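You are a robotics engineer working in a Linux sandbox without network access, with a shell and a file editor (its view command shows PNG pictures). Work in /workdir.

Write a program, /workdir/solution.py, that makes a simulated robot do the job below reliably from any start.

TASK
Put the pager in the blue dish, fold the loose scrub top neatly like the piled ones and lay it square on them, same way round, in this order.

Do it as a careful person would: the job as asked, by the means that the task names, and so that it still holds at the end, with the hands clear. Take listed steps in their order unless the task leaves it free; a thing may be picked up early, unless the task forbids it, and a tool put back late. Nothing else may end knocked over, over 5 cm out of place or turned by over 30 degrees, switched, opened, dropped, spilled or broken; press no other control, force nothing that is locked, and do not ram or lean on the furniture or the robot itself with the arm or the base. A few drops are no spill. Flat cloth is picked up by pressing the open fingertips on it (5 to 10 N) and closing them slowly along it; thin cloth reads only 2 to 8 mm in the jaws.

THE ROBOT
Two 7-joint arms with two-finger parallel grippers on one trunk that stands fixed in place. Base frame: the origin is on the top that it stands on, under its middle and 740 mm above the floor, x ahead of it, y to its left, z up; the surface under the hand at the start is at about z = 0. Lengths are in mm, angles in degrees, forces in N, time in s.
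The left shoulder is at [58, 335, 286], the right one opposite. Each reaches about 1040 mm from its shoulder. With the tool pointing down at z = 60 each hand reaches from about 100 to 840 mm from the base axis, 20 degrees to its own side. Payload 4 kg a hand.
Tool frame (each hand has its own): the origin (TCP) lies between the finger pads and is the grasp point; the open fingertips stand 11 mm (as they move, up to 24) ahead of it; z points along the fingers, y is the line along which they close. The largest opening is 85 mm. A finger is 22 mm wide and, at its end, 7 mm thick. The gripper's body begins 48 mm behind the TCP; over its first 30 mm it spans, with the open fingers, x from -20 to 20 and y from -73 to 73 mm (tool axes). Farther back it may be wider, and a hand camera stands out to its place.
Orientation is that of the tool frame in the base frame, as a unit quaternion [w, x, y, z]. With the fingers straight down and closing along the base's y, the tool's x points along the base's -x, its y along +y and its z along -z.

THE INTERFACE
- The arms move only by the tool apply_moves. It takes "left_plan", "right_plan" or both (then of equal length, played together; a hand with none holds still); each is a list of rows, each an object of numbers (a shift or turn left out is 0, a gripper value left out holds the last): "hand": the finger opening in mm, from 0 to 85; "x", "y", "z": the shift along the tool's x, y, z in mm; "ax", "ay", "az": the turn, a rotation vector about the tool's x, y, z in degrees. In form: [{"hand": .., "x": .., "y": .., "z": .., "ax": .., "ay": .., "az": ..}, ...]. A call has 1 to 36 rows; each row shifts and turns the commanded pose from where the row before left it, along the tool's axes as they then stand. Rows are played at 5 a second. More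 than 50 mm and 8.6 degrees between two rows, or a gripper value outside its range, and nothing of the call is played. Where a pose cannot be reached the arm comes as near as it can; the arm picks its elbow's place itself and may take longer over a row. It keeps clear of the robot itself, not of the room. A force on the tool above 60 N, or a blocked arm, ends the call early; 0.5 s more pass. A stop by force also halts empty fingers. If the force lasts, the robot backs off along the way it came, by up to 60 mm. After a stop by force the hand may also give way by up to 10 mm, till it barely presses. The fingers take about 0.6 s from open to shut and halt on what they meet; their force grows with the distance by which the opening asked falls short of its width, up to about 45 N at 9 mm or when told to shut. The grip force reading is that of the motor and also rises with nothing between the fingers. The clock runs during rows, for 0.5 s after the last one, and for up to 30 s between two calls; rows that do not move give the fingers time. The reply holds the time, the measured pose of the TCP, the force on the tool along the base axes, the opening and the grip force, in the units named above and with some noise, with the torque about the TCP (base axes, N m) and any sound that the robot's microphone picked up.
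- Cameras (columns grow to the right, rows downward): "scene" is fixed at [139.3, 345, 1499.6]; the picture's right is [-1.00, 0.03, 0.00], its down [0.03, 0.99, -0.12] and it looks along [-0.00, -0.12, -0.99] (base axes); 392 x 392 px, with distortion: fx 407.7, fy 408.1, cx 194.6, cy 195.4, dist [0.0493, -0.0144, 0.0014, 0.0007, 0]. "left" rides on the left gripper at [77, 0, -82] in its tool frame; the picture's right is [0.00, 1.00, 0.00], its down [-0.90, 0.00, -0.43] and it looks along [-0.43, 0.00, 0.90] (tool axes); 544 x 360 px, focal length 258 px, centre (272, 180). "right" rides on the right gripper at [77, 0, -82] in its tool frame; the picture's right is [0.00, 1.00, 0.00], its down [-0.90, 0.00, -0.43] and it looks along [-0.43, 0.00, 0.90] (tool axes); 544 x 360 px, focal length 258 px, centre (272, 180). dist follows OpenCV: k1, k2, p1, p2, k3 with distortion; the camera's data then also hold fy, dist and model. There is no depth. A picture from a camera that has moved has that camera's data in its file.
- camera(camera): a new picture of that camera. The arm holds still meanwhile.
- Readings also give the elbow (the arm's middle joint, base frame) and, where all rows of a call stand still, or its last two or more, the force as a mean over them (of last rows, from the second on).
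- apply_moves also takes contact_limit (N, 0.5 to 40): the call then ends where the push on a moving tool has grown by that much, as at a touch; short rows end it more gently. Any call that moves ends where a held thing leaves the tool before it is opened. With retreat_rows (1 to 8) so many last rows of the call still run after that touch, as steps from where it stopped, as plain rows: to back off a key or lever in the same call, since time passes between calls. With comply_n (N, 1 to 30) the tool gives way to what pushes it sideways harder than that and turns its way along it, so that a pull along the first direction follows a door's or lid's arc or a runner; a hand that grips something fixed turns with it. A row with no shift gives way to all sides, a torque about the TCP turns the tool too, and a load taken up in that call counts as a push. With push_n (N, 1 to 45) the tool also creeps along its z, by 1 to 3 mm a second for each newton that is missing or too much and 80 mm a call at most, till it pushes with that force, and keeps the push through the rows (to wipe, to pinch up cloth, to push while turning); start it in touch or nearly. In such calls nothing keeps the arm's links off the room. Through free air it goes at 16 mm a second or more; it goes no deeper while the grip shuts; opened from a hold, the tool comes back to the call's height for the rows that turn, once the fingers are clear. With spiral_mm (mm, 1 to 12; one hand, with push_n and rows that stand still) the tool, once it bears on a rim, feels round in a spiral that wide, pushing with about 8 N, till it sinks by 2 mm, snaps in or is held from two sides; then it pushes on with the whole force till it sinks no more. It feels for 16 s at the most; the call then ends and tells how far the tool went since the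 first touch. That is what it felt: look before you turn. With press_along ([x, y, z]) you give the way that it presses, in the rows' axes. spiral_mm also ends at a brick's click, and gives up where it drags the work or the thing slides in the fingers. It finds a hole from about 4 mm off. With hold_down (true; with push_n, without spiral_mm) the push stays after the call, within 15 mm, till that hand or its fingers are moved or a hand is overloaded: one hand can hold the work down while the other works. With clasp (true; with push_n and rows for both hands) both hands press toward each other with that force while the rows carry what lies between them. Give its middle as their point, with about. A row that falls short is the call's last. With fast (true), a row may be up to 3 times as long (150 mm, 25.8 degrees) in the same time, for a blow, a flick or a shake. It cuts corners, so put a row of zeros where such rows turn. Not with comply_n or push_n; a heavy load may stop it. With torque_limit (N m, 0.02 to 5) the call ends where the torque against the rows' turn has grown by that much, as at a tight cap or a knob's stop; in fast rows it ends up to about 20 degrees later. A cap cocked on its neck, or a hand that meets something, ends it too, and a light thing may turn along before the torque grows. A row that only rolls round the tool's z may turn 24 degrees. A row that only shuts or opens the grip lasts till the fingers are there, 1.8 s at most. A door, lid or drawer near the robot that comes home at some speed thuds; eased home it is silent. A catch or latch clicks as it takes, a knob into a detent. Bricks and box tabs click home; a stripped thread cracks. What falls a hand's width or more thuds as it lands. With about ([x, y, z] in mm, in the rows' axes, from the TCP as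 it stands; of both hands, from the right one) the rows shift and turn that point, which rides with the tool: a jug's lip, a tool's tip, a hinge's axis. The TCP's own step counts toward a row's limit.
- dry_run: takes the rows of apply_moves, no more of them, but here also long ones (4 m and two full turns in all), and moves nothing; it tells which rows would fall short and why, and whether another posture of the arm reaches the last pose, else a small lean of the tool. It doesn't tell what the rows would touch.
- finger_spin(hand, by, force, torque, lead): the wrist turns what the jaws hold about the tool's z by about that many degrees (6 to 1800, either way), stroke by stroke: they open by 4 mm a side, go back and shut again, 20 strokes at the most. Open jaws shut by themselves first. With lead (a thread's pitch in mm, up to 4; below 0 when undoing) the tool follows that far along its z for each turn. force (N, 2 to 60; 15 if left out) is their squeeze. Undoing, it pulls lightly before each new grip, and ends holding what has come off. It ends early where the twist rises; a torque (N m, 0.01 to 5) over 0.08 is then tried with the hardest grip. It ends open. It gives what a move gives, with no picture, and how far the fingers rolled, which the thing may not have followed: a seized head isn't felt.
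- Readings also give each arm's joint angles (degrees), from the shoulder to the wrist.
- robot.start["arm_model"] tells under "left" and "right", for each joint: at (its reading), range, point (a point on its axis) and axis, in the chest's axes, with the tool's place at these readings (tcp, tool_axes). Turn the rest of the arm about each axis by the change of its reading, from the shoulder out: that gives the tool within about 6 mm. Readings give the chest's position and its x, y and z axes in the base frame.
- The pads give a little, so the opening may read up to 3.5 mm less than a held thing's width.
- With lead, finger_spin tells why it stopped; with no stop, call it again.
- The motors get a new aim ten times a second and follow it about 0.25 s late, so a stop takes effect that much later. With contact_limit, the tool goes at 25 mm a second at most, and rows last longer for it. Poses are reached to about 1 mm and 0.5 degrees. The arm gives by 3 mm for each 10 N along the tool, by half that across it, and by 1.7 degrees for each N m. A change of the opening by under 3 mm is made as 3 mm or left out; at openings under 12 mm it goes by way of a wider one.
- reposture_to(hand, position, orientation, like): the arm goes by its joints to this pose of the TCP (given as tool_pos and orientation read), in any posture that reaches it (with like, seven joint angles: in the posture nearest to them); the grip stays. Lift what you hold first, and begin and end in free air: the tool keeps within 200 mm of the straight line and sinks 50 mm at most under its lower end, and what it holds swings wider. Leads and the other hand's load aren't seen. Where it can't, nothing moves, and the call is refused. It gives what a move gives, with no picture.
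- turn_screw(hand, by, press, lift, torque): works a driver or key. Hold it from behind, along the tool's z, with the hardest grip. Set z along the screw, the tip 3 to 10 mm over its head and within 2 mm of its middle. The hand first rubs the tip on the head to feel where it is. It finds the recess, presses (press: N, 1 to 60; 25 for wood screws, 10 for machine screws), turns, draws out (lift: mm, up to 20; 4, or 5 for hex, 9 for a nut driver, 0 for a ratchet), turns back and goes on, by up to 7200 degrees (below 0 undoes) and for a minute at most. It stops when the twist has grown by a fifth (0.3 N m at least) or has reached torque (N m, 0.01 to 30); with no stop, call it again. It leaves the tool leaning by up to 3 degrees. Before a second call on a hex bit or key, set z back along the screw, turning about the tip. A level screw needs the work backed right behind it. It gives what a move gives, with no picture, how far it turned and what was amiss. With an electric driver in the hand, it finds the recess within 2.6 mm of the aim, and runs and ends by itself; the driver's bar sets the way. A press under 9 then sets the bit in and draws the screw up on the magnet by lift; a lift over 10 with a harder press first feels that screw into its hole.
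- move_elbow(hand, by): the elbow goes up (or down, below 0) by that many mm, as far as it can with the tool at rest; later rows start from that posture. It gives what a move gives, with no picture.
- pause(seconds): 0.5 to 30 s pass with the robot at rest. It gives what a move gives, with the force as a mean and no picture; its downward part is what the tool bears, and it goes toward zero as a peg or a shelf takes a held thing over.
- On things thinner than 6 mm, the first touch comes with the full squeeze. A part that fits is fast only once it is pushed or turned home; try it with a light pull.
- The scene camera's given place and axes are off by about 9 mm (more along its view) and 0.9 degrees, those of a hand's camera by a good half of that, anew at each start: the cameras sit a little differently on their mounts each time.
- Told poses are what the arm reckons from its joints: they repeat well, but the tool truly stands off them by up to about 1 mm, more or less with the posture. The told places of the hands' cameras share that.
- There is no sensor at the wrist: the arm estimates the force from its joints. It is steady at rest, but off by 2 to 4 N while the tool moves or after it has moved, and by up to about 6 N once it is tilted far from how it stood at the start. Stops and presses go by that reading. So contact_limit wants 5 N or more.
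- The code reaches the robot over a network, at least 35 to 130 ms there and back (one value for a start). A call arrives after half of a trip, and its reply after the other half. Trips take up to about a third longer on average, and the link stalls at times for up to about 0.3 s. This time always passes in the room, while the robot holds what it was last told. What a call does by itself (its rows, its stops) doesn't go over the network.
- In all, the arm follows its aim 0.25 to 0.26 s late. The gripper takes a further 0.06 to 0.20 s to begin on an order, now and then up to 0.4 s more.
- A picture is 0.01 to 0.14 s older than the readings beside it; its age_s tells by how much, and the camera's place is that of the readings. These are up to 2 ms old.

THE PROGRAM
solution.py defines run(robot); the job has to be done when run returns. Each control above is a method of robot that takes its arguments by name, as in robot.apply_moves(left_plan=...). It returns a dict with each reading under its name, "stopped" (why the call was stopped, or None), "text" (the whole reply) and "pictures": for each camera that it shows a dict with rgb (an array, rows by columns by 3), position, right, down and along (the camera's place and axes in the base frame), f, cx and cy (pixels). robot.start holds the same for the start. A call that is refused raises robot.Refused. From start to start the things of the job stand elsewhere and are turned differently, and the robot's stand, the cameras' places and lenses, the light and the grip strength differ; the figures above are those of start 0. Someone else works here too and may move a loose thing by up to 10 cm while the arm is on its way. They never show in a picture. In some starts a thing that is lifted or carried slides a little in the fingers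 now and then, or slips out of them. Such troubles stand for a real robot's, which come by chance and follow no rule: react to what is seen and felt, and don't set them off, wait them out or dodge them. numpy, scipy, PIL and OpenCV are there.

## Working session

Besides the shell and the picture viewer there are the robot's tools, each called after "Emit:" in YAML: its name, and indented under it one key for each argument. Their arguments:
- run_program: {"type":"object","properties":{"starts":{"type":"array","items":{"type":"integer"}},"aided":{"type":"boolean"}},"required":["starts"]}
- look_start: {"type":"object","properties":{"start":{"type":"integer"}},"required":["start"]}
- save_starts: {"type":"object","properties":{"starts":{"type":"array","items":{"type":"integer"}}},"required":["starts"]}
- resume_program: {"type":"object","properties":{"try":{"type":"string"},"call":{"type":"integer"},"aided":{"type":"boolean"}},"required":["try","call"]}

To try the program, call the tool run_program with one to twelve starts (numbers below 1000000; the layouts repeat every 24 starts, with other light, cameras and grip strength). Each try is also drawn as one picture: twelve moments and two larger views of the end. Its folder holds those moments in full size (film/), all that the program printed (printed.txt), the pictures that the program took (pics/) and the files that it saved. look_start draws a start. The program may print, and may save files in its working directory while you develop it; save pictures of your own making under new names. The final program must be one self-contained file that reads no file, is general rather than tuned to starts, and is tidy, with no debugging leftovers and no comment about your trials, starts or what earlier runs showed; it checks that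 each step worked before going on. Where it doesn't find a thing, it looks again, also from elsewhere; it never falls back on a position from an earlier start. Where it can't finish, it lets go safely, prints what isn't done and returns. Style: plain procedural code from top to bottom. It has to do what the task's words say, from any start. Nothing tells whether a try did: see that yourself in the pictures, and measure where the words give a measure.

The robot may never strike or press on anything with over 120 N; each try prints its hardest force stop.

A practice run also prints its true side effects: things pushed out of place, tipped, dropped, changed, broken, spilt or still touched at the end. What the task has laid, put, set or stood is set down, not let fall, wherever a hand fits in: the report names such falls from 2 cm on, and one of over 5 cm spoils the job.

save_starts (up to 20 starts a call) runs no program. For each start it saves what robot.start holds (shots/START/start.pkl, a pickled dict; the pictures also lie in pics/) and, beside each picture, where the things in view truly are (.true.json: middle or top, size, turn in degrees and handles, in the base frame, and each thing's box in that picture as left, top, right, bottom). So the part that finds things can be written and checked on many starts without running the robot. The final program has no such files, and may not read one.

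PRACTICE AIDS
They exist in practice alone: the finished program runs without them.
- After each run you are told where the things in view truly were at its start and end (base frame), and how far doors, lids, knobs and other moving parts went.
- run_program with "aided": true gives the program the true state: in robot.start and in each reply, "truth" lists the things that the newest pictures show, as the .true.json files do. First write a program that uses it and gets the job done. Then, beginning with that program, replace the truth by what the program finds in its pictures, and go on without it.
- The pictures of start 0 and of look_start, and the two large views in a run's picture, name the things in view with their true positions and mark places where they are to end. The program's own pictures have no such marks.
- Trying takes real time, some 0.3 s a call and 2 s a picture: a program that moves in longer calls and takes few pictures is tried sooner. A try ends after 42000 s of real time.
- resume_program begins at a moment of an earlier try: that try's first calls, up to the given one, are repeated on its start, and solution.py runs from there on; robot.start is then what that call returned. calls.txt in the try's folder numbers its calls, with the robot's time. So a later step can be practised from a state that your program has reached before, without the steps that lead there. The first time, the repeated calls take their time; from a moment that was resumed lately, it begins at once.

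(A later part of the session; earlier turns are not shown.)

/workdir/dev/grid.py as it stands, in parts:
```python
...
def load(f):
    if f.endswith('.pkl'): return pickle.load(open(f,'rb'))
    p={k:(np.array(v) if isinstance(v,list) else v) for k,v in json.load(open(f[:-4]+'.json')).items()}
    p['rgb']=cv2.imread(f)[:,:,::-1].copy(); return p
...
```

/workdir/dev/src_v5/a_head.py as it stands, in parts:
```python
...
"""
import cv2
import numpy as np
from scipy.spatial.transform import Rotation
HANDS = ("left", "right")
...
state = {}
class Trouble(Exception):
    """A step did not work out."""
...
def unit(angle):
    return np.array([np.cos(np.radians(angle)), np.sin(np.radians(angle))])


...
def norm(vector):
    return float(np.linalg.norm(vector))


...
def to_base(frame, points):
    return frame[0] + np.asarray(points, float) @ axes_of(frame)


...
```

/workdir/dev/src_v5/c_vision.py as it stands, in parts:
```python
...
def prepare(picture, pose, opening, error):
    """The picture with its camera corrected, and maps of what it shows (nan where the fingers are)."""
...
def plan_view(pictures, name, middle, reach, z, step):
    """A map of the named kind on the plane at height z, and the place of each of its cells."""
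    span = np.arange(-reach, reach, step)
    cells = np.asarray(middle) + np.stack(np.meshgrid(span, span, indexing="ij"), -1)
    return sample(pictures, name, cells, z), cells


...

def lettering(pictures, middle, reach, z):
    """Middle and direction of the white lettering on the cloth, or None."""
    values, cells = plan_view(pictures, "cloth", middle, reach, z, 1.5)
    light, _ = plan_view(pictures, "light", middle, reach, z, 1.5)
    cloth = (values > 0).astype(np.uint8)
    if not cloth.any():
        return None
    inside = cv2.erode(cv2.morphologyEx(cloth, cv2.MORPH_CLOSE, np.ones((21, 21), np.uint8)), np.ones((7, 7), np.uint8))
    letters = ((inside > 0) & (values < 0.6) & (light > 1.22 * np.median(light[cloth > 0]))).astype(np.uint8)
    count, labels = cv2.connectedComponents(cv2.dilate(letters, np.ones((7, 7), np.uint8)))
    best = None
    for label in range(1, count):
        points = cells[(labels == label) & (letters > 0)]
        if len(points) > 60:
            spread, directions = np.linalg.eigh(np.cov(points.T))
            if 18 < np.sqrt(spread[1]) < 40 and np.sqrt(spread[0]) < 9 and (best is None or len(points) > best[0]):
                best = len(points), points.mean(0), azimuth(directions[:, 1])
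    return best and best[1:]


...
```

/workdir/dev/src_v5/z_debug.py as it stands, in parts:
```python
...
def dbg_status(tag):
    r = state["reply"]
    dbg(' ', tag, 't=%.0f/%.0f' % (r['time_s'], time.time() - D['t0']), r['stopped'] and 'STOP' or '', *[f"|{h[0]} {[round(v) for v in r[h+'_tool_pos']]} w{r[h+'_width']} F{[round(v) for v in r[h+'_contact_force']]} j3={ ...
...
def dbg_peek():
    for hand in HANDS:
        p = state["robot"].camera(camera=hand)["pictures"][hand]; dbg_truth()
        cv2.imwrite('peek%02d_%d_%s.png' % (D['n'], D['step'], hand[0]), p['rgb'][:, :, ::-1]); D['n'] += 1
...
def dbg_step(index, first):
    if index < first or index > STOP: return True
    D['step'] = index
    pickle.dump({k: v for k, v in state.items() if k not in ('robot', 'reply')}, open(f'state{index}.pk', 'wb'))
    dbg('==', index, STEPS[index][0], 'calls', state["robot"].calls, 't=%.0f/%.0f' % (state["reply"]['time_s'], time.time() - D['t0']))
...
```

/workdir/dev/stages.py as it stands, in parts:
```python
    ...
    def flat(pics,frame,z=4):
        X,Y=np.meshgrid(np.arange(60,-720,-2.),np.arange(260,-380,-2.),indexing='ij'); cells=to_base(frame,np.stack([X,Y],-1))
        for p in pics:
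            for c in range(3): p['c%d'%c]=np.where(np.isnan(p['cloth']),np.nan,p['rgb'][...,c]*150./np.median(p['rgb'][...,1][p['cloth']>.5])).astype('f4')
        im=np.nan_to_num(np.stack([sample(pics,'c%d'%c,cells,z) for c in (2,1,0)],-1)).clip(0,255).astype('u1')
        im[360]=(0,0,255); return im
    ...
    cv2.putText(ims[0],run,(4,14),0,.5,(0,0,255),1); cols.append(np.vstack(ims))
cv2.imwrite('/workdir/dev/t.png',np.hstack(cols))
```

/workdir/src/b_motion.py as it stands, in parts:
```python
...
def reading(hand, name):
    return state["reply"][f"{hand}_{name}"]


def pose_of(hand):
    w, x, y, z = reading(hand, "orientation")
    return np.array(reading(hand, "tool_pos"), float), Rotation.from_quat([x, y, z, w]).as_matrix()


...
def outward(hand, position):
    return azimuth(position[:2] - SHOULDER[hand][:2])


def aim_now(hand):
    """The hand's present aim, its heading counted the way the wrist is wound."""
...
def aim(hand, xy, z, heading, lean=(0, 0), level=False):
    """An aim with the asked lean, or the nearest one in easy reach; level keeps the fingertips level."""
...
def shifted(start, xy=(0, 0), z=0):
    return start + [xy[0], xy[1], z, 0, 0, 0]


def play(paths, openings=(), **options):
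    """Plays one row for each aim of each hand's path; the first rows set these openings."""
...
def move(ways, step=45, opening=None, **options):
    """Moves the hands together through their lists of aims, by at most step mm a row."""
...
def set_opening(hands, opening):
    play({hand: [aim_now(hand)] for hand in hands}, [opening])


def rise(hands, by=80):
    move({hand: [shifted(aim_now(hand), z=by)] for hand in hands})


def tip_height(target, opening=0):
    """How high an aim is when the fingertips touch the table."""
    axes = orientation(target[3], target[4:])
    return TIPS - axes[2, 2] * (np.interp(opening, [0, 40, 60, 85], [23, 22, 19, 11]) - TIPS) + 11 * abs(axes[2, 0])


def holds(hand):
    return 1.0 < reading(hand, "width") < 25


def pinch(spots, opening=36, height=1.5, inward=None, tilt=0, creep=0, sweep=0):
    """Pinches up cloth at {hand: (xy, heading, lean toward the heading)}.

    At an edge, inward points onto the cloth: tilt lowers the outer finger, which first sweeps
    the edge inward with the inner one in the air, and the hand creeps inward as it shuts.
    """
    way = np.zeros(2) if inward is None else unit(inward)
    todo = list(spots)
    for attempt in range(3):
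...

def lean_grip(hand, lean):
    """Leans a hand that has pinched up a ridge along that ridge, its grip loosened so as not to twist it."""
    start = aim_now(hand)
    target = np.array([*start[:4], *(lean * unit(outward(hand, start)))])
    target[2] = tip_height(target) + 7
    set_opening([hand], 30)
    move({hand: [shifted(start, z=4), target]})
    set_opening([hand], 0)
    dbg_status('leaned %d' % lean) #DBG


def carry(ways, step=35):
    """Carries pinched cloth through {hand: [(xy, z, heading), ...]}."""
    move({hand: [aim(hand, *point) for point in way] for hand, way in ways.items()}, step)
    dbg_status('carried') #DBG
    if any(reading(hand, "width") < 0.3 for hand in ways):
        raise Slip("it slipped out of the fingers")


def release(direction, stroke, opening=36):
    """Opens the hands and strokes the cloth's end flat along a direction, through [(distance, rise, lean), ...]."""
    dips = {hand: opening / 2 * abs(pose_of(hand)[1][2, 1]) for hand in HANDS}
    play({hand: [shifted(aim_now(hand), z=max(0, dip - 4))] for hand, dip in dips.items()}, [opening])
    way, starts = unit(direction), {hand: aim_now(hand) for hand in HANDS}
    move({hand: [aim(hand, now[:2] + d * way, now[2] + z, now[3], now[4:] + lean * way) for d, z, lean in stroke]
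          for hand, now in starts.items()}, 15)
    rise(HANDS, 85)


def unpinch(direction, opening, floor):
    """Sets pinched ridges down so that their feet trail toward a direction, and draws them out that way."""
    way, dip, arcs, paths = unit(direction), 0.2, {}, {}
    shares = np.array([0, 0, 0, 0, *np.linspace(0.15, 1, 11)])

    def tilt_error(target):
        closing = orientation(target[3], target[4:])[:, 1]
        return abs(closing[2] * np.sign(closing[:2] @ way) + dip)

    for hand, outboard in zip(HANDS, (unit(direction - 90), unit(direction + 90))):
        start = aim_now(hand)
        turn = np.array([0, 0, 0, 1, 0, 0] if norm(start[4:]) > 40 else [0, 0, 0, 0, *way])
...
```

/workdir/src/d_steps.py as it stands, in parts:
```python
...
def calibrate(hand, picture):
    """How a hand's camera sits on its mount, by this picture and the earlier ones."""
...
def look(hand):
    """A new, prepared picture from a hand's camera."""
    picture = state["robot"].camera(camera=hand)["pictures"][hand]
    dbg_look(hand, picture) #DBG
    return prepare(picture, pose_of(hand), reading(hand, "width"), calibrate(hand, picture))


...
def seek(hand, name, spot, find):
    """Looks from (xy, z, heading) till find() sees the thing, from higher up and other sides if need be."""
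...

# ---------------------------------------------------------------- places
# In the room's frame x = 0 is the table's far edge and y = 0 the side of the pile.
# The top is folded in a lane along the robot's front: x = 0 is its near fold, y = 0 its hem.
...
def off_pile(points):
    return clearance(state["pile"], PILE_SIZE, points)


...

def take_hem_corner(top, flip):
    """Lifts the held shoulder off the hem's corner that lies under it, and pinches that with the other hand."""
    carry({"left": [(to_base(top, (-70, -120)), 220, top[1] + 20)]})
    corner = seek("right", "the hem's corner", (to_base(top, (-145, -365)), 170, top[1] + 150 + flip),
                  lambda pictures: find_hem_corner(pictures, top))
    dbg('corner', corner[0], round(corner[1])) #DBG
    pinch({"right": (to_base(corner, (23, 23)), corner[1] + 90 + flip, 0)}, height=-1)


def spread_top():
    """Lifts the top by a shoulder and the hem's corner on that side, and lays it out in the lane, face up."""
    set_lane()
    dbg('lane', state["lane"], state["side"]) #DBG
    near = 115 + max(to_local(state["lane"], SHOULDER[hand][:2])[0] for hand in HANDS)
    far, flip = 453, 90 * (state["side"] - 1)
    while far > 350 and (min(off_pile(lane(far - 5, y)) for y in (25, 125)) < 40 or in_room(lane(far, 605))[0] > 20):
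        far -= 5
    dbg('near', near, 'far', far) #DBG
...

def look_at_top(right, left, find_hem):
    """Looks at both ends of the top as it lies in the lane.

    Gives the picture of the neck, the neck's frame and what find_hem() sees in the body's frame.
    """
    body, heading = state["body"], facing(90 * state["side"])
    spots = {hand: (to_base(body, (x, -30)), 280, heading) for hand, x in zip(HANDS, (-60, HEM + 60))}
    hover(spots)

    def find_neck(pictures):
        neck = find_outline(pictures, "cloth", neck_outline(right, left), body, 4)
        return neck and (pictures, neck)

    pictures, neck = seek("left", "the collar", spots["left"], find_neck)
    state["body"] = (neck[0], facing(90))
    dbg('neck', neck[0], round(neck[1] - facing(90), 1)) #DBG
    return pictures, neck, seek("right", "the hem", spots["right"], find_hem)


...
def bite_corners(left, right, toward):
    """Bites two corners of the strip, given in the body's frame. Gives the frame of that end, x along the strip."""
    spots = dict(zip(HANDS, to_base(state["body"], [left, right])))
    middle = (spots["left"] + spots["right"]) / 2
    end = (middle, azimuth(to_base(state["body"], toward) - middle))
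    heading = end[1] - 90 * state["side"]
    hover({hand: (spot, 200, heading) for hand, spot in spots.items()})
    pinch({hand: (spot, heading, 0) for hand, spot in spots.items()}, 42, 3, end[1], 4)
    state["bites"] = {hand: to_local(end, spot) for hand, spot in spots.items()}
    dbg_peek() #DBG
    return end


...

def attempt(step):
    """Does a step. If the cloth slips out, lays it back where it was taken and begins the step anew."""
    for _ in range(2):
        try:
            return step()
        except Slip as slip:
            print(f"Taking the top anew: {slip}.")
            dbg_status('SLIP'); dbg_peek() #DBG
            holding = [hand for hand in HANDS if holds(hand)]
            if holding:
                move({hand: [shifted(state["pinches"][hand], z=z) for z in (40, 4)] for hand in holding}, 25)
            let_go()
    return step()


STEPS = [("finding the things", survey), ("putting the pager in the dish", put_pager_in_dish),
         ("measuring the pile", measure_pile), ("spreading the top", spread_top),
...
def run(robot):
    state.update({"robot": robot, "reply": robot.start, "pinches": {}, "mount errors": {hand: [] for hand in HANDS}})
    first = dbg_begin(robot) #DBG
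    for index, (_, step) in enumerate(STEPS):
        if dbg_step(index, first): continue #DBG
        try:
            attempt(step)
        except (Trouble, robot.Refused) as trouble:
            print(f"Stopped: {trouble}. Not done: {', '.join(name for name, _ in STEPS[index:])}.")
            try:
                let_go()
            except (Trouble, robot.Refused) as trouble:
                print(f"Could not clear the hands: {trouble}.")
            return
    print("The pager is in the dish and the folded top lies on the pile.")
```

View /workdir/runs/083_start212/film.png

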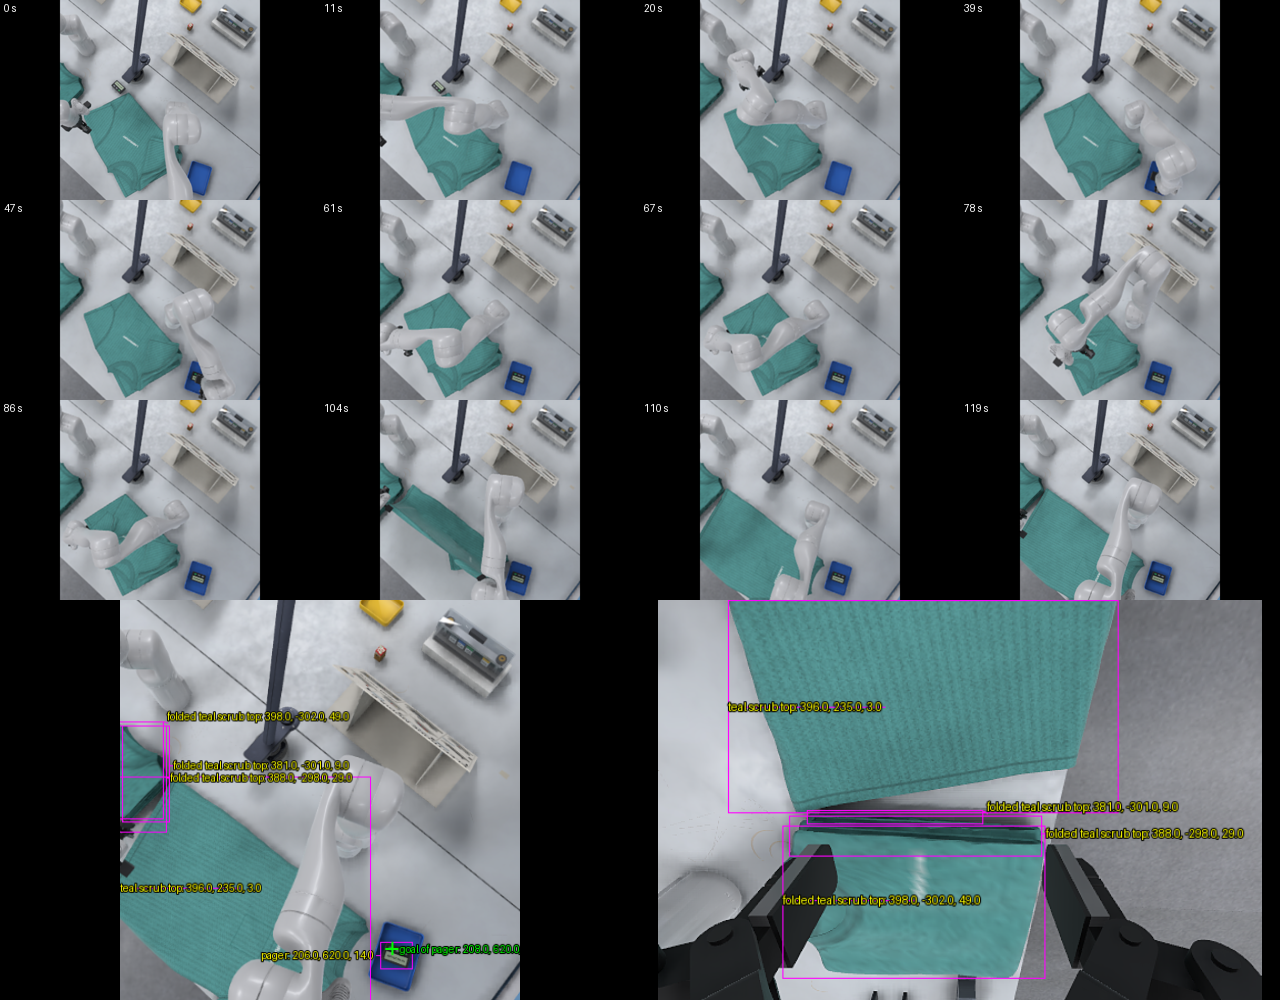

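```bash
cd /workdir; for s in 208 214; do echo "#### $s"; sed -n '/== 4/,$p' runs/083_start$s/log.txt | grep -v "mount\|SHORT" | cut -c1-200; done; for s in 212 213 208 214; do ls runs/083_start$s | grep -E "look|peek" | tr '\n' ' '; echo; done
```

```text
#### 208
== 4 turning it over calls 44 t=105/668
   untwist right [ 324. -442.  280.  -99.    0.    0.] (61.8 20.7 109.4 113.9 -20.2 74.4 -44.3)
   -> (-31.9 -0.5 -8.7 112.3 0.1 68.2 -75.7)
   TRUE H- (257 -504 2) H+ (491 -529 21) T+ (485 19 1) T- (415 6 1) neck (373 150 2) top 32
  outline cloth moved [-11.4  11.9] 2.3 share 0.9
neck [374.3 145.9] 2.3
hem [-654.5 -161. ] spots ([518.9  91.1] [ 434.4 -504. ])
  pinch t=123/744  |l [519, 90, 26] w3.2 F[2, 0, 7] j3=-24 |r [436, -504, 27] w4.0 F[-2, 0, 8] j3=-5
  INJECT left 5
   STOPPED emulated: the held thing left the tool
  SLIP t=126/800 STOP |l [500, 104, 164] w0.0 F[2, 0, -1] j3=-30 |r [405, -495, 164] w4.0 F[0, 0, 1] j3=-5
   TRUE H- (279 -511 2) H+ (411 -525 93) T+ (482 5 1) T- (426 -3 1) neck (387 141 2) top 154
   TRUE H- (279 -512 2) H+ (446 -519 2) T+ (482 5 1) T- (426 -2 1) neck (387 141 2) top 39
  outline cloth moved [ -7.  -13.7] 1.8 share 0.9
neck [386.8 136.9] 1.8
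hem [-644.5 -161. ] spots ([530.8  80.6] [ 448.4 -503.2])
  pinch t=146/1074  |l [532, 79, 29] w2.5 F[1, 0, 7] j3=-24 |r [448, -503, 27] w7.6 F[0, 0, 7] j3=-4
  carried t=157/1241  |l [210, 149, 34] w2.2 F[2, -1, 2] j3=-19 |r [119, -456, 32] w7.2 F[2, 1, 6] j3=2
== 5 folding its far side calls 68 t=160/1279
   TRUE H- (457 -542 2) H+ (98 -453 16) T+ (384 21 6) T- (667 -23 9) neck (340 162 2) top 32
  outline cloth moved [-5.5  6.2] 0.7 share 1
neck [340.5 158.2] 0.7
near [-661.   165.5] far [-677.  -224.5] fold [-100.   140.5] sleeve [ -67.8 -260. ] reach 275 travels {left: 225, right: 138}
  pinch t=172/1432  |l [599, 11, 26] w2.5 F[0, -2, 7] j3=-23 |r [440, -519, 26] w5.8 F[-2, 0, 7] j3=-8
  carried t=176/1482  |l [374, 48, 33] w2.5 F[3, -2, 2] j3=-22 |r [301, -499, 32] w5.8 F[0, -1, 4] j3=-6
== 6 folding it across calls 77 t=180/1524
   TRUE H- (284 -507 15) H+ (107 -458 15) T+ (393 13 5) T- (429 44 17) neck (354 156 2) top 29
  outline cloth moved [ -3.5 -12.6] -1.2 share 0.85
neck [352.4 152.8] -1.2
strip ([-662.   169.5] [-672.  -101.5]) ([-150.   143.5] [-150. -143.]) ([ -40.  -146.5] [ -70.  -145.5] [-100.  -143.5] [-130.  -143.5])
shoulders [[   3.5  143.5]
 [  -3.5 -145.5]]
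  pinch t=196/1709  |l [221, 152, 29] w7.9 F[2, 1, 7] j3=-18 |r [483, 106, 28] w7.6 F[-1, -2, 7] j3=-39
   TRUE H- (277 -496 18) H+ (106 -449 15) T+ (395 24 5) T- (434 56 17) neck (358 154 10) top 28
  carried t=203/1813  |l [345, -48, 133] w6.8 F[0, 2, 0] j3=-16 |r [568, -202, 136] w2.9 F[-2, 0, 1] j3=-44
   TRUE H- (398 -316 17) H+ (254 -209 15) T+ (527 -116 37) T- (587 -102 9) neck (467 -115 124) top 139
mid-arc ([-70. 143.] [ -70. -147.]) [25.5  0. ] [-410.4  228.7] -168.2
  carried t=206/1857  |l [219, -239, 38] w7.2 F[1, -1, 3] j3=-14 |r [438, -393, 39] w2.9 F[-2, 0, 5] j3=-37
== 7 turning the packet calls 92 t=210/1901
turn 172
  slid t=218/1957  |l [641, -44, 23] w60.5 F[-2, -2, 5] j3=1 |r [471, -169, 28] w60.1 F[-2, -2, 2] j3=-50
== 8 laying it on the pile calls 96 t=219/1969
   TRUE H- (470 -231 17) H+ (376 -86 12) T+ (510 -199 13) T- (582 -203 9) neck (382 -234 2) top 38
   CORNERS ((-164 -135 29) (162 -155 21) (183 118 5) (-153 148 21)) neck (189 -14) H ((120 40) (98 -130)) 0.3
   untwist right [ 659. -435.  440.  144.   11.   -0.] (-24.2 45.1 -64.5 27.8 48.4 107.8 140.4)
   -> (-17.3 39.1 -24.4 28.6 16.4 102.9 149)
  packet L 376 W 288 285 [[   2.5  145.5]
 [   3.5 -134.5]]
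   untwist left [506. -93. 440. -49.   8. -10.] (37.3 37.6 -16.3 30.8 9.1 99.6 2.7)
   -> (44.9 36.5 9.3 31.7 -9 99.5 8.8)
packet ([ 379.4 -226. ] -145.2) length 356.8 near [[  -0.5  144.5]
 [  -1.5 -138.5]]
inside 30
  pinch t=244/2084  |l [411, -90, 32] w10.8 F[0, -2, 9] j3=10 |r [524, -250, 32] w10.8 F[-2, -2, 7] j3=2
  leaned 54 t=252/2259  |l [404, -72, 29] w10.8 F[4, 1, 11] j3=9 |r [524, -250, 32] w10.8 F[-2, -2, 7] j3=2
   TRUE H- (489 -211 31) H+ (407 -73 21) T+ (514 -193 20) T- (586 -201 9) neck (436 -200 2) top 48
   CORNERS ((-166 -133 5) (84 -145 9) (109 129 1) (-150 152 22)) neck (126 -4) H ((93 37) (66 -120)) 0.24
  INJECT left 4
   STOPPED emulated: the held thing left the tool
  SLIP t=255/2349 STOP |l [405, -72, 142] w10.8 F[3, 2, -1] j3=9 |r [525, -249, 150] w10.4 F[-2, 0, -1] j3=11
   TRUE H- (490 -205 145) H+ (408 -72 134) T+ (509 -192 100) T- (552 -232 49) neck (456 -186 82) top 161
   STOPPED stopped in row 1 (right hand): the force on the tool changed by as much as was asked; the 
   TRUE H- (472 -214 39) H+ (393 -87 33) T+ (494 -200 12) T- (545 -236 9) neck (424 -199 2) top 65
   CORNERS ((-134 -129 29) (131 -140 17) (159 110 6) (-107 153 20)) neck (135 -13) H ((108 29) (85 -118)) 0.24
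  packet L 294 W 262 273 [[  21.5  136.5]
 [  22.5 -137.5]]
   untwist left [506. -94. 439. -49.   8. -11.] (43.2 36.1 3.8 32.5 -5.3 98.5 7.6)
   -> (44.4 35.9 7.5 32.9 -7.8 98.4 8.5)
   untwist left [ 466. -303.  140.   34.    8.   -8.] (61.6 53.1 19.9 42.7 -15.7 74.2 -62.2)
   -> (63.8 63.8 22.6 32.8 -19 74.4 -85.5)
   untwist right [ 637. -189.  140.   34.    0.    0.] (0.2 42.2 -18 66.3 13.2 71.4 38.3)
   -> (15.5 46.6 4 66.8 -3.2 66.9 22.1)
packet ([ 610.2 -248.8] -56.38) length 294 near [[  -3.5  136.5]
 [  -4.5 -129.5]]
inside 30
   approach fell short
  pinch t=286/2523  |l [459, -236, 97] w0.0 F[1, -1, 1] j3=23 |r [626, -113, 63] w0.0 F[0, -1, 1] j3=6
   approach fell short
  pinch t=296/2531  |l [457, -203, 95] w0.0 F[1, 1, 0] j3=93 |r [627, -104, 58] w0.0 F[-1, -1, 2] j3=5
   approach fell short
  pinch t=302/2537  |l [458, -187, 91] w0.0 F[1, -1, 2] j3=97 |r [627, -103, 56] w0.0 F[1, -1, 2] j3=4
#### 214
== 4 turning it over calls 42 t=101/691
   TRUE H- (250 -126 2) H+ (625 -99 -37) T+ (523 442 1) T- (357 403 1) neck (384 544 9) top 34
  outline cloth moved [-13.4  13. ] -3.2 share 0.73
neck [383.6 544.4] -3.2
hem [-649.5 -161. ] spots ([532.1 501. ] [555.5 -80.1])
  pinch t=116/882  |l [532, 500, 27] w7.4 F[0, 0, 8] j3=2 |r [558, -79, 27] w6.2 F[-1, -1, 8] j3=17
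  carried t=126/1061  |l [157, 524, 33] w3.1 F[2, 0, 1] j3=6 |r [167, -87, 34] w3.5 F[1, 0, 3] j3=7
== 5 folding its far side calls 52 t=129/1107
   TRUE H- (537 -99 2) H+ (238 -93 20) T+ (337 451 6) T- (622 446 -27) neck (285 567 2) top 32
  outline cloth moved [ 8.3 10.3] -1.2 share 0.89
neck [280.  565.4] -1.2
near [-665.   142.5] far [-666.5 -238.5] fold [-100.   145.5] sleeve [ -64.8 -260. ] reach 275 travels {left: 235, right: 120}
  pinch t=142/1251  |l [558, 469, 26] w2.3 F[-1, 0, 8] j3=-6 |r [509, -74, 26] w5.9 F[-2, 0, 7] j3=23
  INJECT left 4
   STOPPED emulated: the held thing left the tool
  SLIP t=145/1285 STOP |l [510, 468, 85] w0.0 F[1, 0, 0] j3=-7 |r [476, -77, 54] w5.9 F[1, 0, -1] j3=24
   TRUE H- (489 -100 22) H+ (251 -94 20) T+ (349 448 6) T- (617 446 -39) neck (298 564 2) top 43
   TRUE H- (542 -98 9) H+ (250 -94 20) T+ (349 448 6) T- (617 447 -39) neck (298 564 2) top 31
  outline cloth moved [ -2.6 -11.1] -2 share 0.77
neck [291.1 563. ] -2
near [-664.   142.5] far [-663.5 -231.5] fold [-100.   143.5] sleeve [ -62.8 -260. ] reach 275 travels {left: 231, right: 106}
  pinch t=164/1464  |l [569, 469, 26] w3.1 F[0, 1, 7] j3=-6 |r [513, -74, 26] w5.9 F[-1, 0, 8] j3=23
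  carried t=169/1525  |l [335, 463, 34] w3.1 F[1, -1, 0] j3=-5 |r [404, -77, 34] w3.1 F[0, 0, 2] j3=23
== 6 folding it across calls 74 t=173/1560
   TRUE H- (398 -98 15) H+ (258 -93 20) T+ (359 447 5) T- (388 473 14) neck (310 565 2) top 33
  outline cloth moved [  0.5 -11.2] -3.1 share 0.57
neck [302.3 563.7] -3.1
strip ([-663.5  146.5] [-667.5 -129.5]) ([-150.   140.5] [-150.  -141.5]) ([ -40.  -134.5] [ -70.  -138.5] [-100.  -141.5] [-130.  -142.5])
  pinch t=188/1702  |l [439, -88, 28] w6.2 F[0, 0, 8] j3=-33 |r [176, -88, 28] w6.2 F[0, 0, 7] j3=0
   TRUE H- (406 -107 38) H+ (249 -103 26) T+ (361 435 5) T- (389 459 14) neck (310 552 2) top 38
  INJECT left 5
   STOPPED emulated: the held thing left the tool
  SLIP t=192/1752 STOP |l [436, -46, 158] w0.0 F[0, 1, 0] j3=-40 |r [174, -46, 162] w5.5 F[-1, -1, 0] j3=34
   TRUE H- (354 -106 16) H+ (248 -52 148) T+ (361 432 5) T- (390 456 14) neck (312 550 2) top 164
   TRUE H- (352 -105 19) H+ (225 -90 40) T+ (361 432 5) T- (390 456 14) neck (312 550 2) top 40
  outline cloth moved [-14.3  -5.2] -2.6 share 0.95
neck [307.8 549.5] -2.6
  not seen: the hem
  not seen: the hem
  not seen: the hem
look00_0_l.pkl look01_0_r.pkl look02_0_l.pkl look03_0_r.pkl look04_1_l.pkl look05_1_l.pkl look06_1_l.pkl look07_1_l.pkl look08_2_r.pkl look09_3_l.pkl look12_3_l.pkl look13_3_l.pkl look14_3_l.pkl look15_3_r.pkl look16_4_l.pkl look17_4_l.pkl look18_4_l.pkl peek10_3_l.png peek11_3_r.png 
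look00_0_l.pkl look01_0_r.pkl look02_1_l.pkl look03_1_l.pkl look04_1_l.pkl look05_1_l.pkl look06_2_r.pkl look07_3_l.pkl look08_3_r.pkl look11_3_r.pkl look12_4_l.pkl look13_4_r.pkl look16_4_l.pkl look17_4_r.pkl look18_4_r.pkl look19_4_r.pkl peek09_3_l.png peek10_3_r.png peek14_4_l.png peek15_4_r.png 
look00_0_l.pkl look01_0_r.pkl look02_0_l.pkl look03_0_r.pkl look04_1_r.pkl look05_1_r.pkl look06_1_r.pkl look07_1_r.pkl look08_2_r.pkl look09_3_l.pkl look10_3_r.pkl look11_4_l.pkl look12_4_r.pkl look15_4_l.pkl look16_4_r.pkl look17_5_l.pkl look18_5_r.pkl look19_6_l.pkl look20_6_r.pkl look23_6_l.pkl look24_6_r.pkl look25_8_r.pkl look26_8_r.pkl look27_8_l.pkl look28_8_l.pkl look29_8_r.pkl look34_8_r.pkl look35_8_r.pkl look36_8_l.pkl look37_8_l.pkl look38_8_r.pkl peek13_4_l.png peek14_4_r.png peek21_6_l.png peek22_6_r.png peek30_8_l.png peek31_8_r.png peek32_8_l.png peek33_8_r.png 
look00_0_l.pkl look01_0_r.pkl look02_1_l.pkl look03_1_l.pkl look04_1_l.pkl look05_1_l.pkl look06_2_r.pkl look07_3_l.pkl look08_3_r.pkl look09_4_l.pkl look10_4_r.pkl look11_5_l.pkl look12_5_r.pkl look15_5_l.pkl look16_5_r.pkl look17_6_l.pkl look18_6_r.pkl look23_6_l.pkl look24_6_r.pkl look25_6_r.pkl look26_6_r.pkl peek13_5_l.png peek14_5_r.png peek19_6_l.png peek20_6_r.png peek21_6_l.png peek22_6_r.png 
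```

```bash
cd /workdir; cat > dev/sheet.py <<'E'
"""sheet.py cols RUN:NN .. : looks/peeks by number -> dev/t.png"""
import sys,glob,pickle,cv2,numpy as np
cols=int(sys.argv[1]); ims=[]
for a in sys.argv[2:]:
    run,ns=a.split(':')
    for n in ns.split(','):
        f=glob.glob(f'/workdir/runs/{run}/????{int(n):02d}_*')[0]
        im=cv2.imread(f) if f.endswith('png') else pickle.load(open(f,'rb'))[0]['rgb'][:,:,::-1].copy()
        cv2.putText(im,run[-3:]+' '+f.split('/')[-1],(4,16),0,.5,(0,255,255),1); ims.append(im)
while len(ims)%cols: ims.append(ims[0]*0)
W=np.vstack([np.hstack(ims[i:i+cols]) for i in range(0,len(ims),cols)])
if cols>2: W=cv2.resize(W,None,fx=.8,fy=.8,interpolation=cv2.INTER_AREA)
cv2.imwrite('/workdir/dev/t.png',W)
E
ls runs/083_start212 | grep -E "_3_"; ls runs/083_start213 | grep -E "_4_"
```

```text
look09_3_l.pkl
look12_3_l.pkl
look13_3_l.pkl
look14_3_l.pkl
look15_3_r.pkl
peek10_3_l.png
peek11_3_r.png
look12_4_l.pkl
look13_4_r.pkl
look16_4_l.pkl
look17_4_r.pkl
look18_4_r.pkl
look19_4_r.pkl
peek14_4_l.png
peek15_4_r.png
```

```bash
cd /workdir; python3 dev/sheet.py 3 083_start212:9,12,13 083_start213:12,13,15,16,17,18 083_start214:18,23,24 083_start208:27,32,36
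```

```text
(no output)
```

View /workdir/dev/t.png

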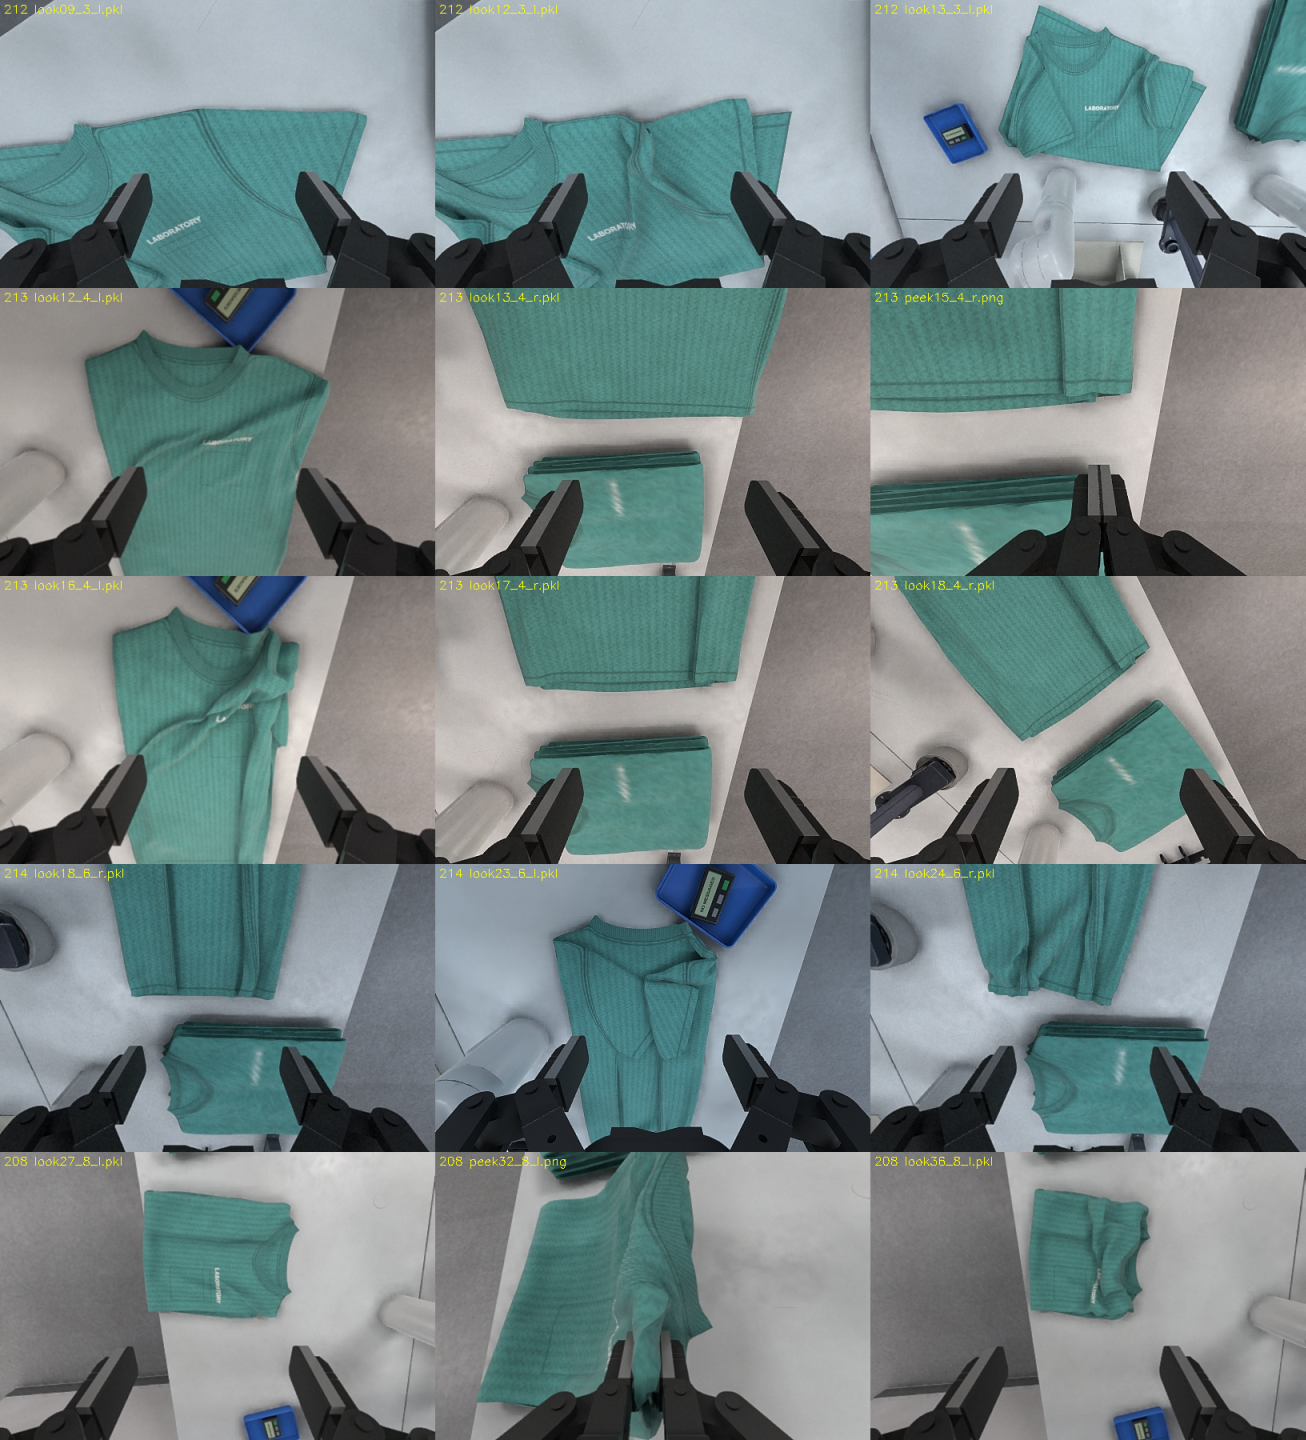

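```bash
cd /workdir; cp -r src dev/src_v6draft; python3 - <<'E'
p='src/b_motion.py'; s=open(p).read()
a=s.index('def pinch('); b=s.index('def release(')
new='''def lean_grip(hand, lean):
    """Leans a hand that has pinched up a ridge along that ridge, its grip loosened so as not to twist it."""
    start = aim_now(hand)
    target = np.array([*start[:4], *(lean * unit(outward(hand, start)))])
    target[2] = tip_height(target) + 7
    set_opening([hand], 30)
    move({hand: [shifted(start, z=4), target]})
    set_opening([hand], 0)
    dbg_status('leaned %d' % lean) #DBG


def pinch(spots, opening=36, height=1.5, inward=None, tilt=0, creep=0, sweep=0):
    """Pinches up cloth at {hand: (xy, heading, lean to take on afterward)}.

    At an edge, inward points onto the cloth: tilt lowers the outer finger, which first sweeps
    the edge inward with the inner one in the air, and the hand creeps inward as it shuts.
    """
    manner = {"opening": opening, "height": height, "inward": inward, "tilt": tilt, "creep": creep, "sweep": sweep}
    way = np.zeros(2) if inward is None else unit(inward)
    todo = list(spots)
    for attempt in range(3):
        ways = {}
        for hand in todo:
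            xy, heading, _ = spots[hand]
            target = aim(hand, xy, 22, heading, tilt * way, level=True)
            down = shifted(target, z=height + tip_height(target) - 22)
            steep = down + [0, 0, 6, 0, *(9 * way)] if sweep else down
            ways[hand] = [shifted(steep, -sweep * way, z) for z in (70, 40, 10, 4, 0)]
            if sweep:
                ways[hand] += [shifted(steep, -share * sweep * way) for share in (0.75, 0.5, 0.25, 0)] + [down]
        move(ways, opening=opening)
        if any(norm(aim_now(hand)[:3] - aims[-1][:3]) > 20 for hand, aims in ways.items()):
            dbg('   approach fell short') #DBG
            move({hand: [shifted(aims[-1], z=30), aims[-1]] for hand, aims in ways.items()})
        shares = np.array([0, *np.linspace(0, 1, max(7, round(opening / 7))), 1])
        play({hand: [shifted(aim_now(hand), share * creep * way) for share in shares] for hand in todo},
             opening * (1 - shares), push_n=7.5 + attempt)
        dbg_status('pinch') #DBG
        todo = [hand for hand in todo if not holds(hand)]
        if not todo:
            break
        rise(todo, 40)
        opening = min(85, opening + 8)
    else:
        raise Trouble("the fingers could not pinch up the cloth")
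    for hand, spot in spots.items():
        if spot[2]:
            lean_grip(hand, spot[2])
        state["pinches"][hand] = spot, manner, list(state["pictures"].values())
    state["pinched at"] = {hand: aim_now(hand) for hand in HANDS}


'''
s=s[:a]+new+s[b:]
open(p,'w').write(s)

p='src/c_vision.py'; s=open(p).read()
s=s.replace('''def lettering(''','''def outline_shift(before, after, xy, guess):
    """How far the cloth's outline round a place has moved between two sets of pictures; None if it is gone."""
    masks = []
    for pictures, reach in ((before, 90), (after, 180)):
        values, cells = plan_view(pictures, "cloth", xy, reach, 5, 2.0)
        masks.append(np.float32(np.sign(np.nan_to_num(values)) * (off_pile(cells) > 25)))
    offsets = cells[45:-44, 45:-44] - xy
    old, new = masks[0] * np.float32(np.exp(-(offsets[:-1, :-1] ** 2).sum(2) / 70 ** 2)), masks[1]
    match = cv2.matchTemplate(new, old, cv2.TM_CCORR) / (cv2.matchTemplate(abs(new), abs(old), cv2.TM_CCORR) + 1)
    best = np.argmax(match - ((offsets - guess) ** 2).sum(2) / 200 ** 2)
    dbg('  shift', offsets.reshape(-1, 2)[best], 'guess', guess, 'match', round(float(match.flat[best]), 2)) #DBG
    return offsets.reshape(-1, 2)[best] if match.flat[best] > 0.7 else None


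def lettering(''')
open(p,'w').write(s)

p='src/d_steps.py'; s=open(p).read()
s=s.replace('''    return prepare(picture, pose_of(hand), reading(hand, "width"), calibrate(hand, picture))
''','''    state["pictures"][hand] = prepare(picture, pose_of(hand), reading(hand, "width"), calibrate(hand, picture))
    return state["pictures"][hand]
''')
s=s.replace('''# ---------------------------------------------------------------- places
''','''# ---------------------------------------------------------------- carrying cloth

def retake(hands):
    """After a slip: a hand that still holds goes back, and the other pinches the cloth up where it fell."""
    stopped = state["reply"]["stopped"] or ""
    lost = [hand for hand in hands if reading(hand, "width") < 0.3 or f"({hand} hand)" in stopped]
    gone = {hand: aim_now(hand) - state["pinched at"][hand] for hand in hands}
    if max(norm(way[:3]) for way in gone.values()) > 280:
        raise Trouble("the top slipped out of the fingers in mid-air")
    print("The top slipped out of the fingers; taking it anew.")
    dbg_status('SLIP') #DBG
    move({hand: [shifted(state["pinched at"][hand], z=150 if hand in lost else 8)] for hand in hands}, 25)
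    for hand in lost:
        (xy, heading, lean), manner, before = state["pinches"][hand]
        shift = seek(hand, "the cloth that slipped", (xy, 190, heading),
                     lambda pictures: outline_shift(before, pictures, xy, 0.35 * gone[hand][:2]))
        if manner["creep"]:  # the edge was gathered toward the inner finger, whose place stays
            shift = shift - (shift @ unit(manner["inward"])) * unit(manner["inward"])
        pinch({hand: (xy + shift, heading, lean)}, **manner)
    dbg_peek() #DBG


def carry(ways, step=35):
    """Carries pinched cloth through {hand: [(xy, z, heading), ...]}, and takes it anew if it slips."""
    for tries_left in (2, 1, 0):
        with contextlib.suppress(Slip):
            move({hand: [aim(hand, *point) for point in way] for hand, way in ways.items()}, step)
            dbg_status('carried') #DBG
            if all(reading(hand, "width") >= 0.3 for hand in ways):
                return
        if tries_left:
            retake(ways)
    raise Trouble("the top would not stay in the fingers")


# ---------------------------------------------------------------- places
''')
v5=open('dev/src_v5/d_steps.py').read()
s=s[:s.index('def take_hem_corner(')]+v5[v5.index('def spread_top():'):v5.index('def look_at_top(')]+s[s.index('def look_at_top('):]
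s=s.replace('''    pinch({hand: (spot, heading, 0) for hand, spot in spots.items()},
          opening, -2, packet[1] + 180, 10, creep, inside + 8 if side > 0 else 0)
    if side < 0:
        lean_grip("left", norm(aim("left", to_base(pile, (70, -half)), floor + 35, pile[1] + 90)[4:]))
''','''    lean = 0 if side > 0 else norm(aim("left", to_base(pile, (70, -half)), floor + 35, pile[1] + 90)[4:])
    pinch({"left": (spots["left"], heading, lean), "right": (spots["right"], heading, 0)},
          opening, -2, packet[1] + 180, 10, creep, inside + 8 if side > 0 else 0)
''')
s=s[:s.index('def attempt(')]+s[s.index('STEPS = ['):]
s=s.replace('attempt(step)','step()')
s=s.replace('''    state.update({"robot": robot, "reply": robot.start, "pinches": {}, "mount errors": {hand: [] for hand in HANDS}})
''','''    state.update({"robot": robot, "reply": robot.start, "pictures": {}, "pinches": {},
                  "mount errors": {hand: [] for hand in HANDS}})
''')
open(p,'w').write(s)
p='src/a_head.py'; s=open(p).read()
s=s.replace('import cv2\n','import contextlib\n\nimport cv2\n'); open(p,'w').write(s)
p='src/z_debug.py'; s=open(p).read()
s=s.replace("if k not in ('robot', 'reply')","if k not in ('robot', 'reply', 'pictures', 'pinches')"); open(p,'w').write(s)
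E
cat > dev/t_shift.py <<'E'
exec(open('/workdir/dev/off.py').read())
os.chdir('/tmp')
def dbg(*a): print(*a)
def L(run,n):
    p,pose,w,E=pickle.load(open(glob.glob(f'/workdir/runs/{run}/look{n:02d}_*')[0],'rb')); return prepare(p,pose,w,np.median(E,0) if E else np.zeros(4))
cases=[('083_start212',9,12,(430,78),(420,142)),('083_start213',8,11,(360,2),(387,3)),('083_start213',13,17,(561,-43),(516,-52)),('083_start208',11,15,(519,90),(500,104)),('083_start214',11,15,(558,469),(510,468)),('083_start214',18,24,(439,-88),(436,-46))]
rows=[[],[]]
for run,a,b,xy,at in cases:
    state.update(pickle.load(open(f'/workdir/runs/{run}/state3.pk','rb'))); xy=np.array(xy,float)
    A,B=L(run,a),L(run,b); sh=outline_shift([A],[B],xy,.35*(np.array(at)-xy))
    for k,(p,q) in enumerate(((A,xy),(B,xy+(sh if sh is not None else 0)))):
        ch=[]
        for c in range(3):
            p['c']=p['rgb'][...,2-c].astype('f4'); ch.append(np.nan_to_num(plan_view([p],'c',xy,130,5,1.0)[0]))
        im=np.ascontiguousarray(np.stack(ch,-1).astype('u1')); d=(q-xy+130).round().astype(int); cv2.circle(im,(int(d[1]),int(d[0])),4,(0,0,255),-1); rows[k].append(im)
cv2.imwrite('/workdir/dev/t.png',np.vstack([np.hstack(r) for r in rows]))
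E
python3 dev/t_shift.py
```

```text
  shift [10. 42.] guess [-3.5 22.4] match 0.95
  shift [ 26. -12.] guess [9.4 0.3] match 0.97
  shift [-50.  22.] guess [-15.7  -3.1] match 0.93
  shift [-32.  14.] guess [-6.6  4.9] match 0.84
  shift [0. 4.] guess [-16.8  -0.3] match 0.98
  shift [-40.  -8.] guess [-1.  14.7] match 0.9
```

View /workdir/dev/t.png

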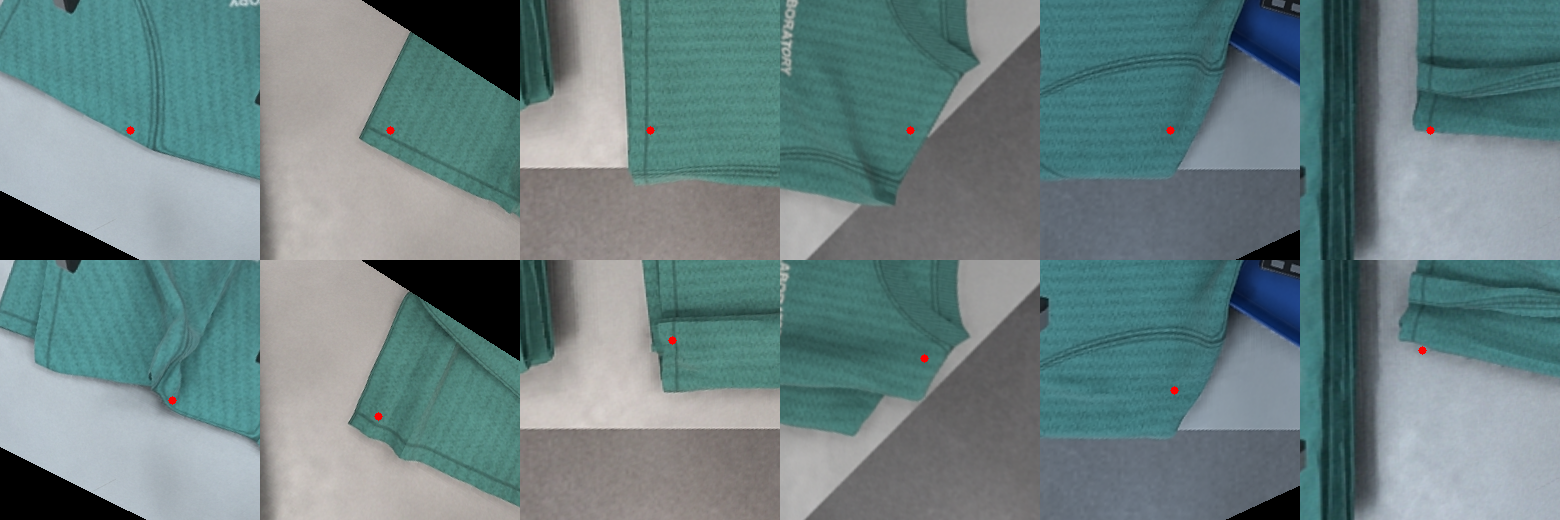

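```bash
cd /workdir; sed -i 's|.sum(2) / 70 \*\* 2)), masks\[1\]|.sum(2) / 38 ** 2)), masks[1]|' src/c_vision.py; python3 dev/t_shift.py
```

```text
  shift [12. 46.] guess [-3.5 22.4] match 0.93
  shift [ 26. -12.] guess [9.4 0.3] match 0.96
  shift [-50.  24.] guess [-15.7  -3.1] match 0.92
  shift [-32.  14.] guess [-6.6  4.9] match 0.91
  shift [0. 4.] guess [-16.8  -0.3] match 0.97
  shift [-44. -14.] guess [-1.  14.7] match 0.88
```

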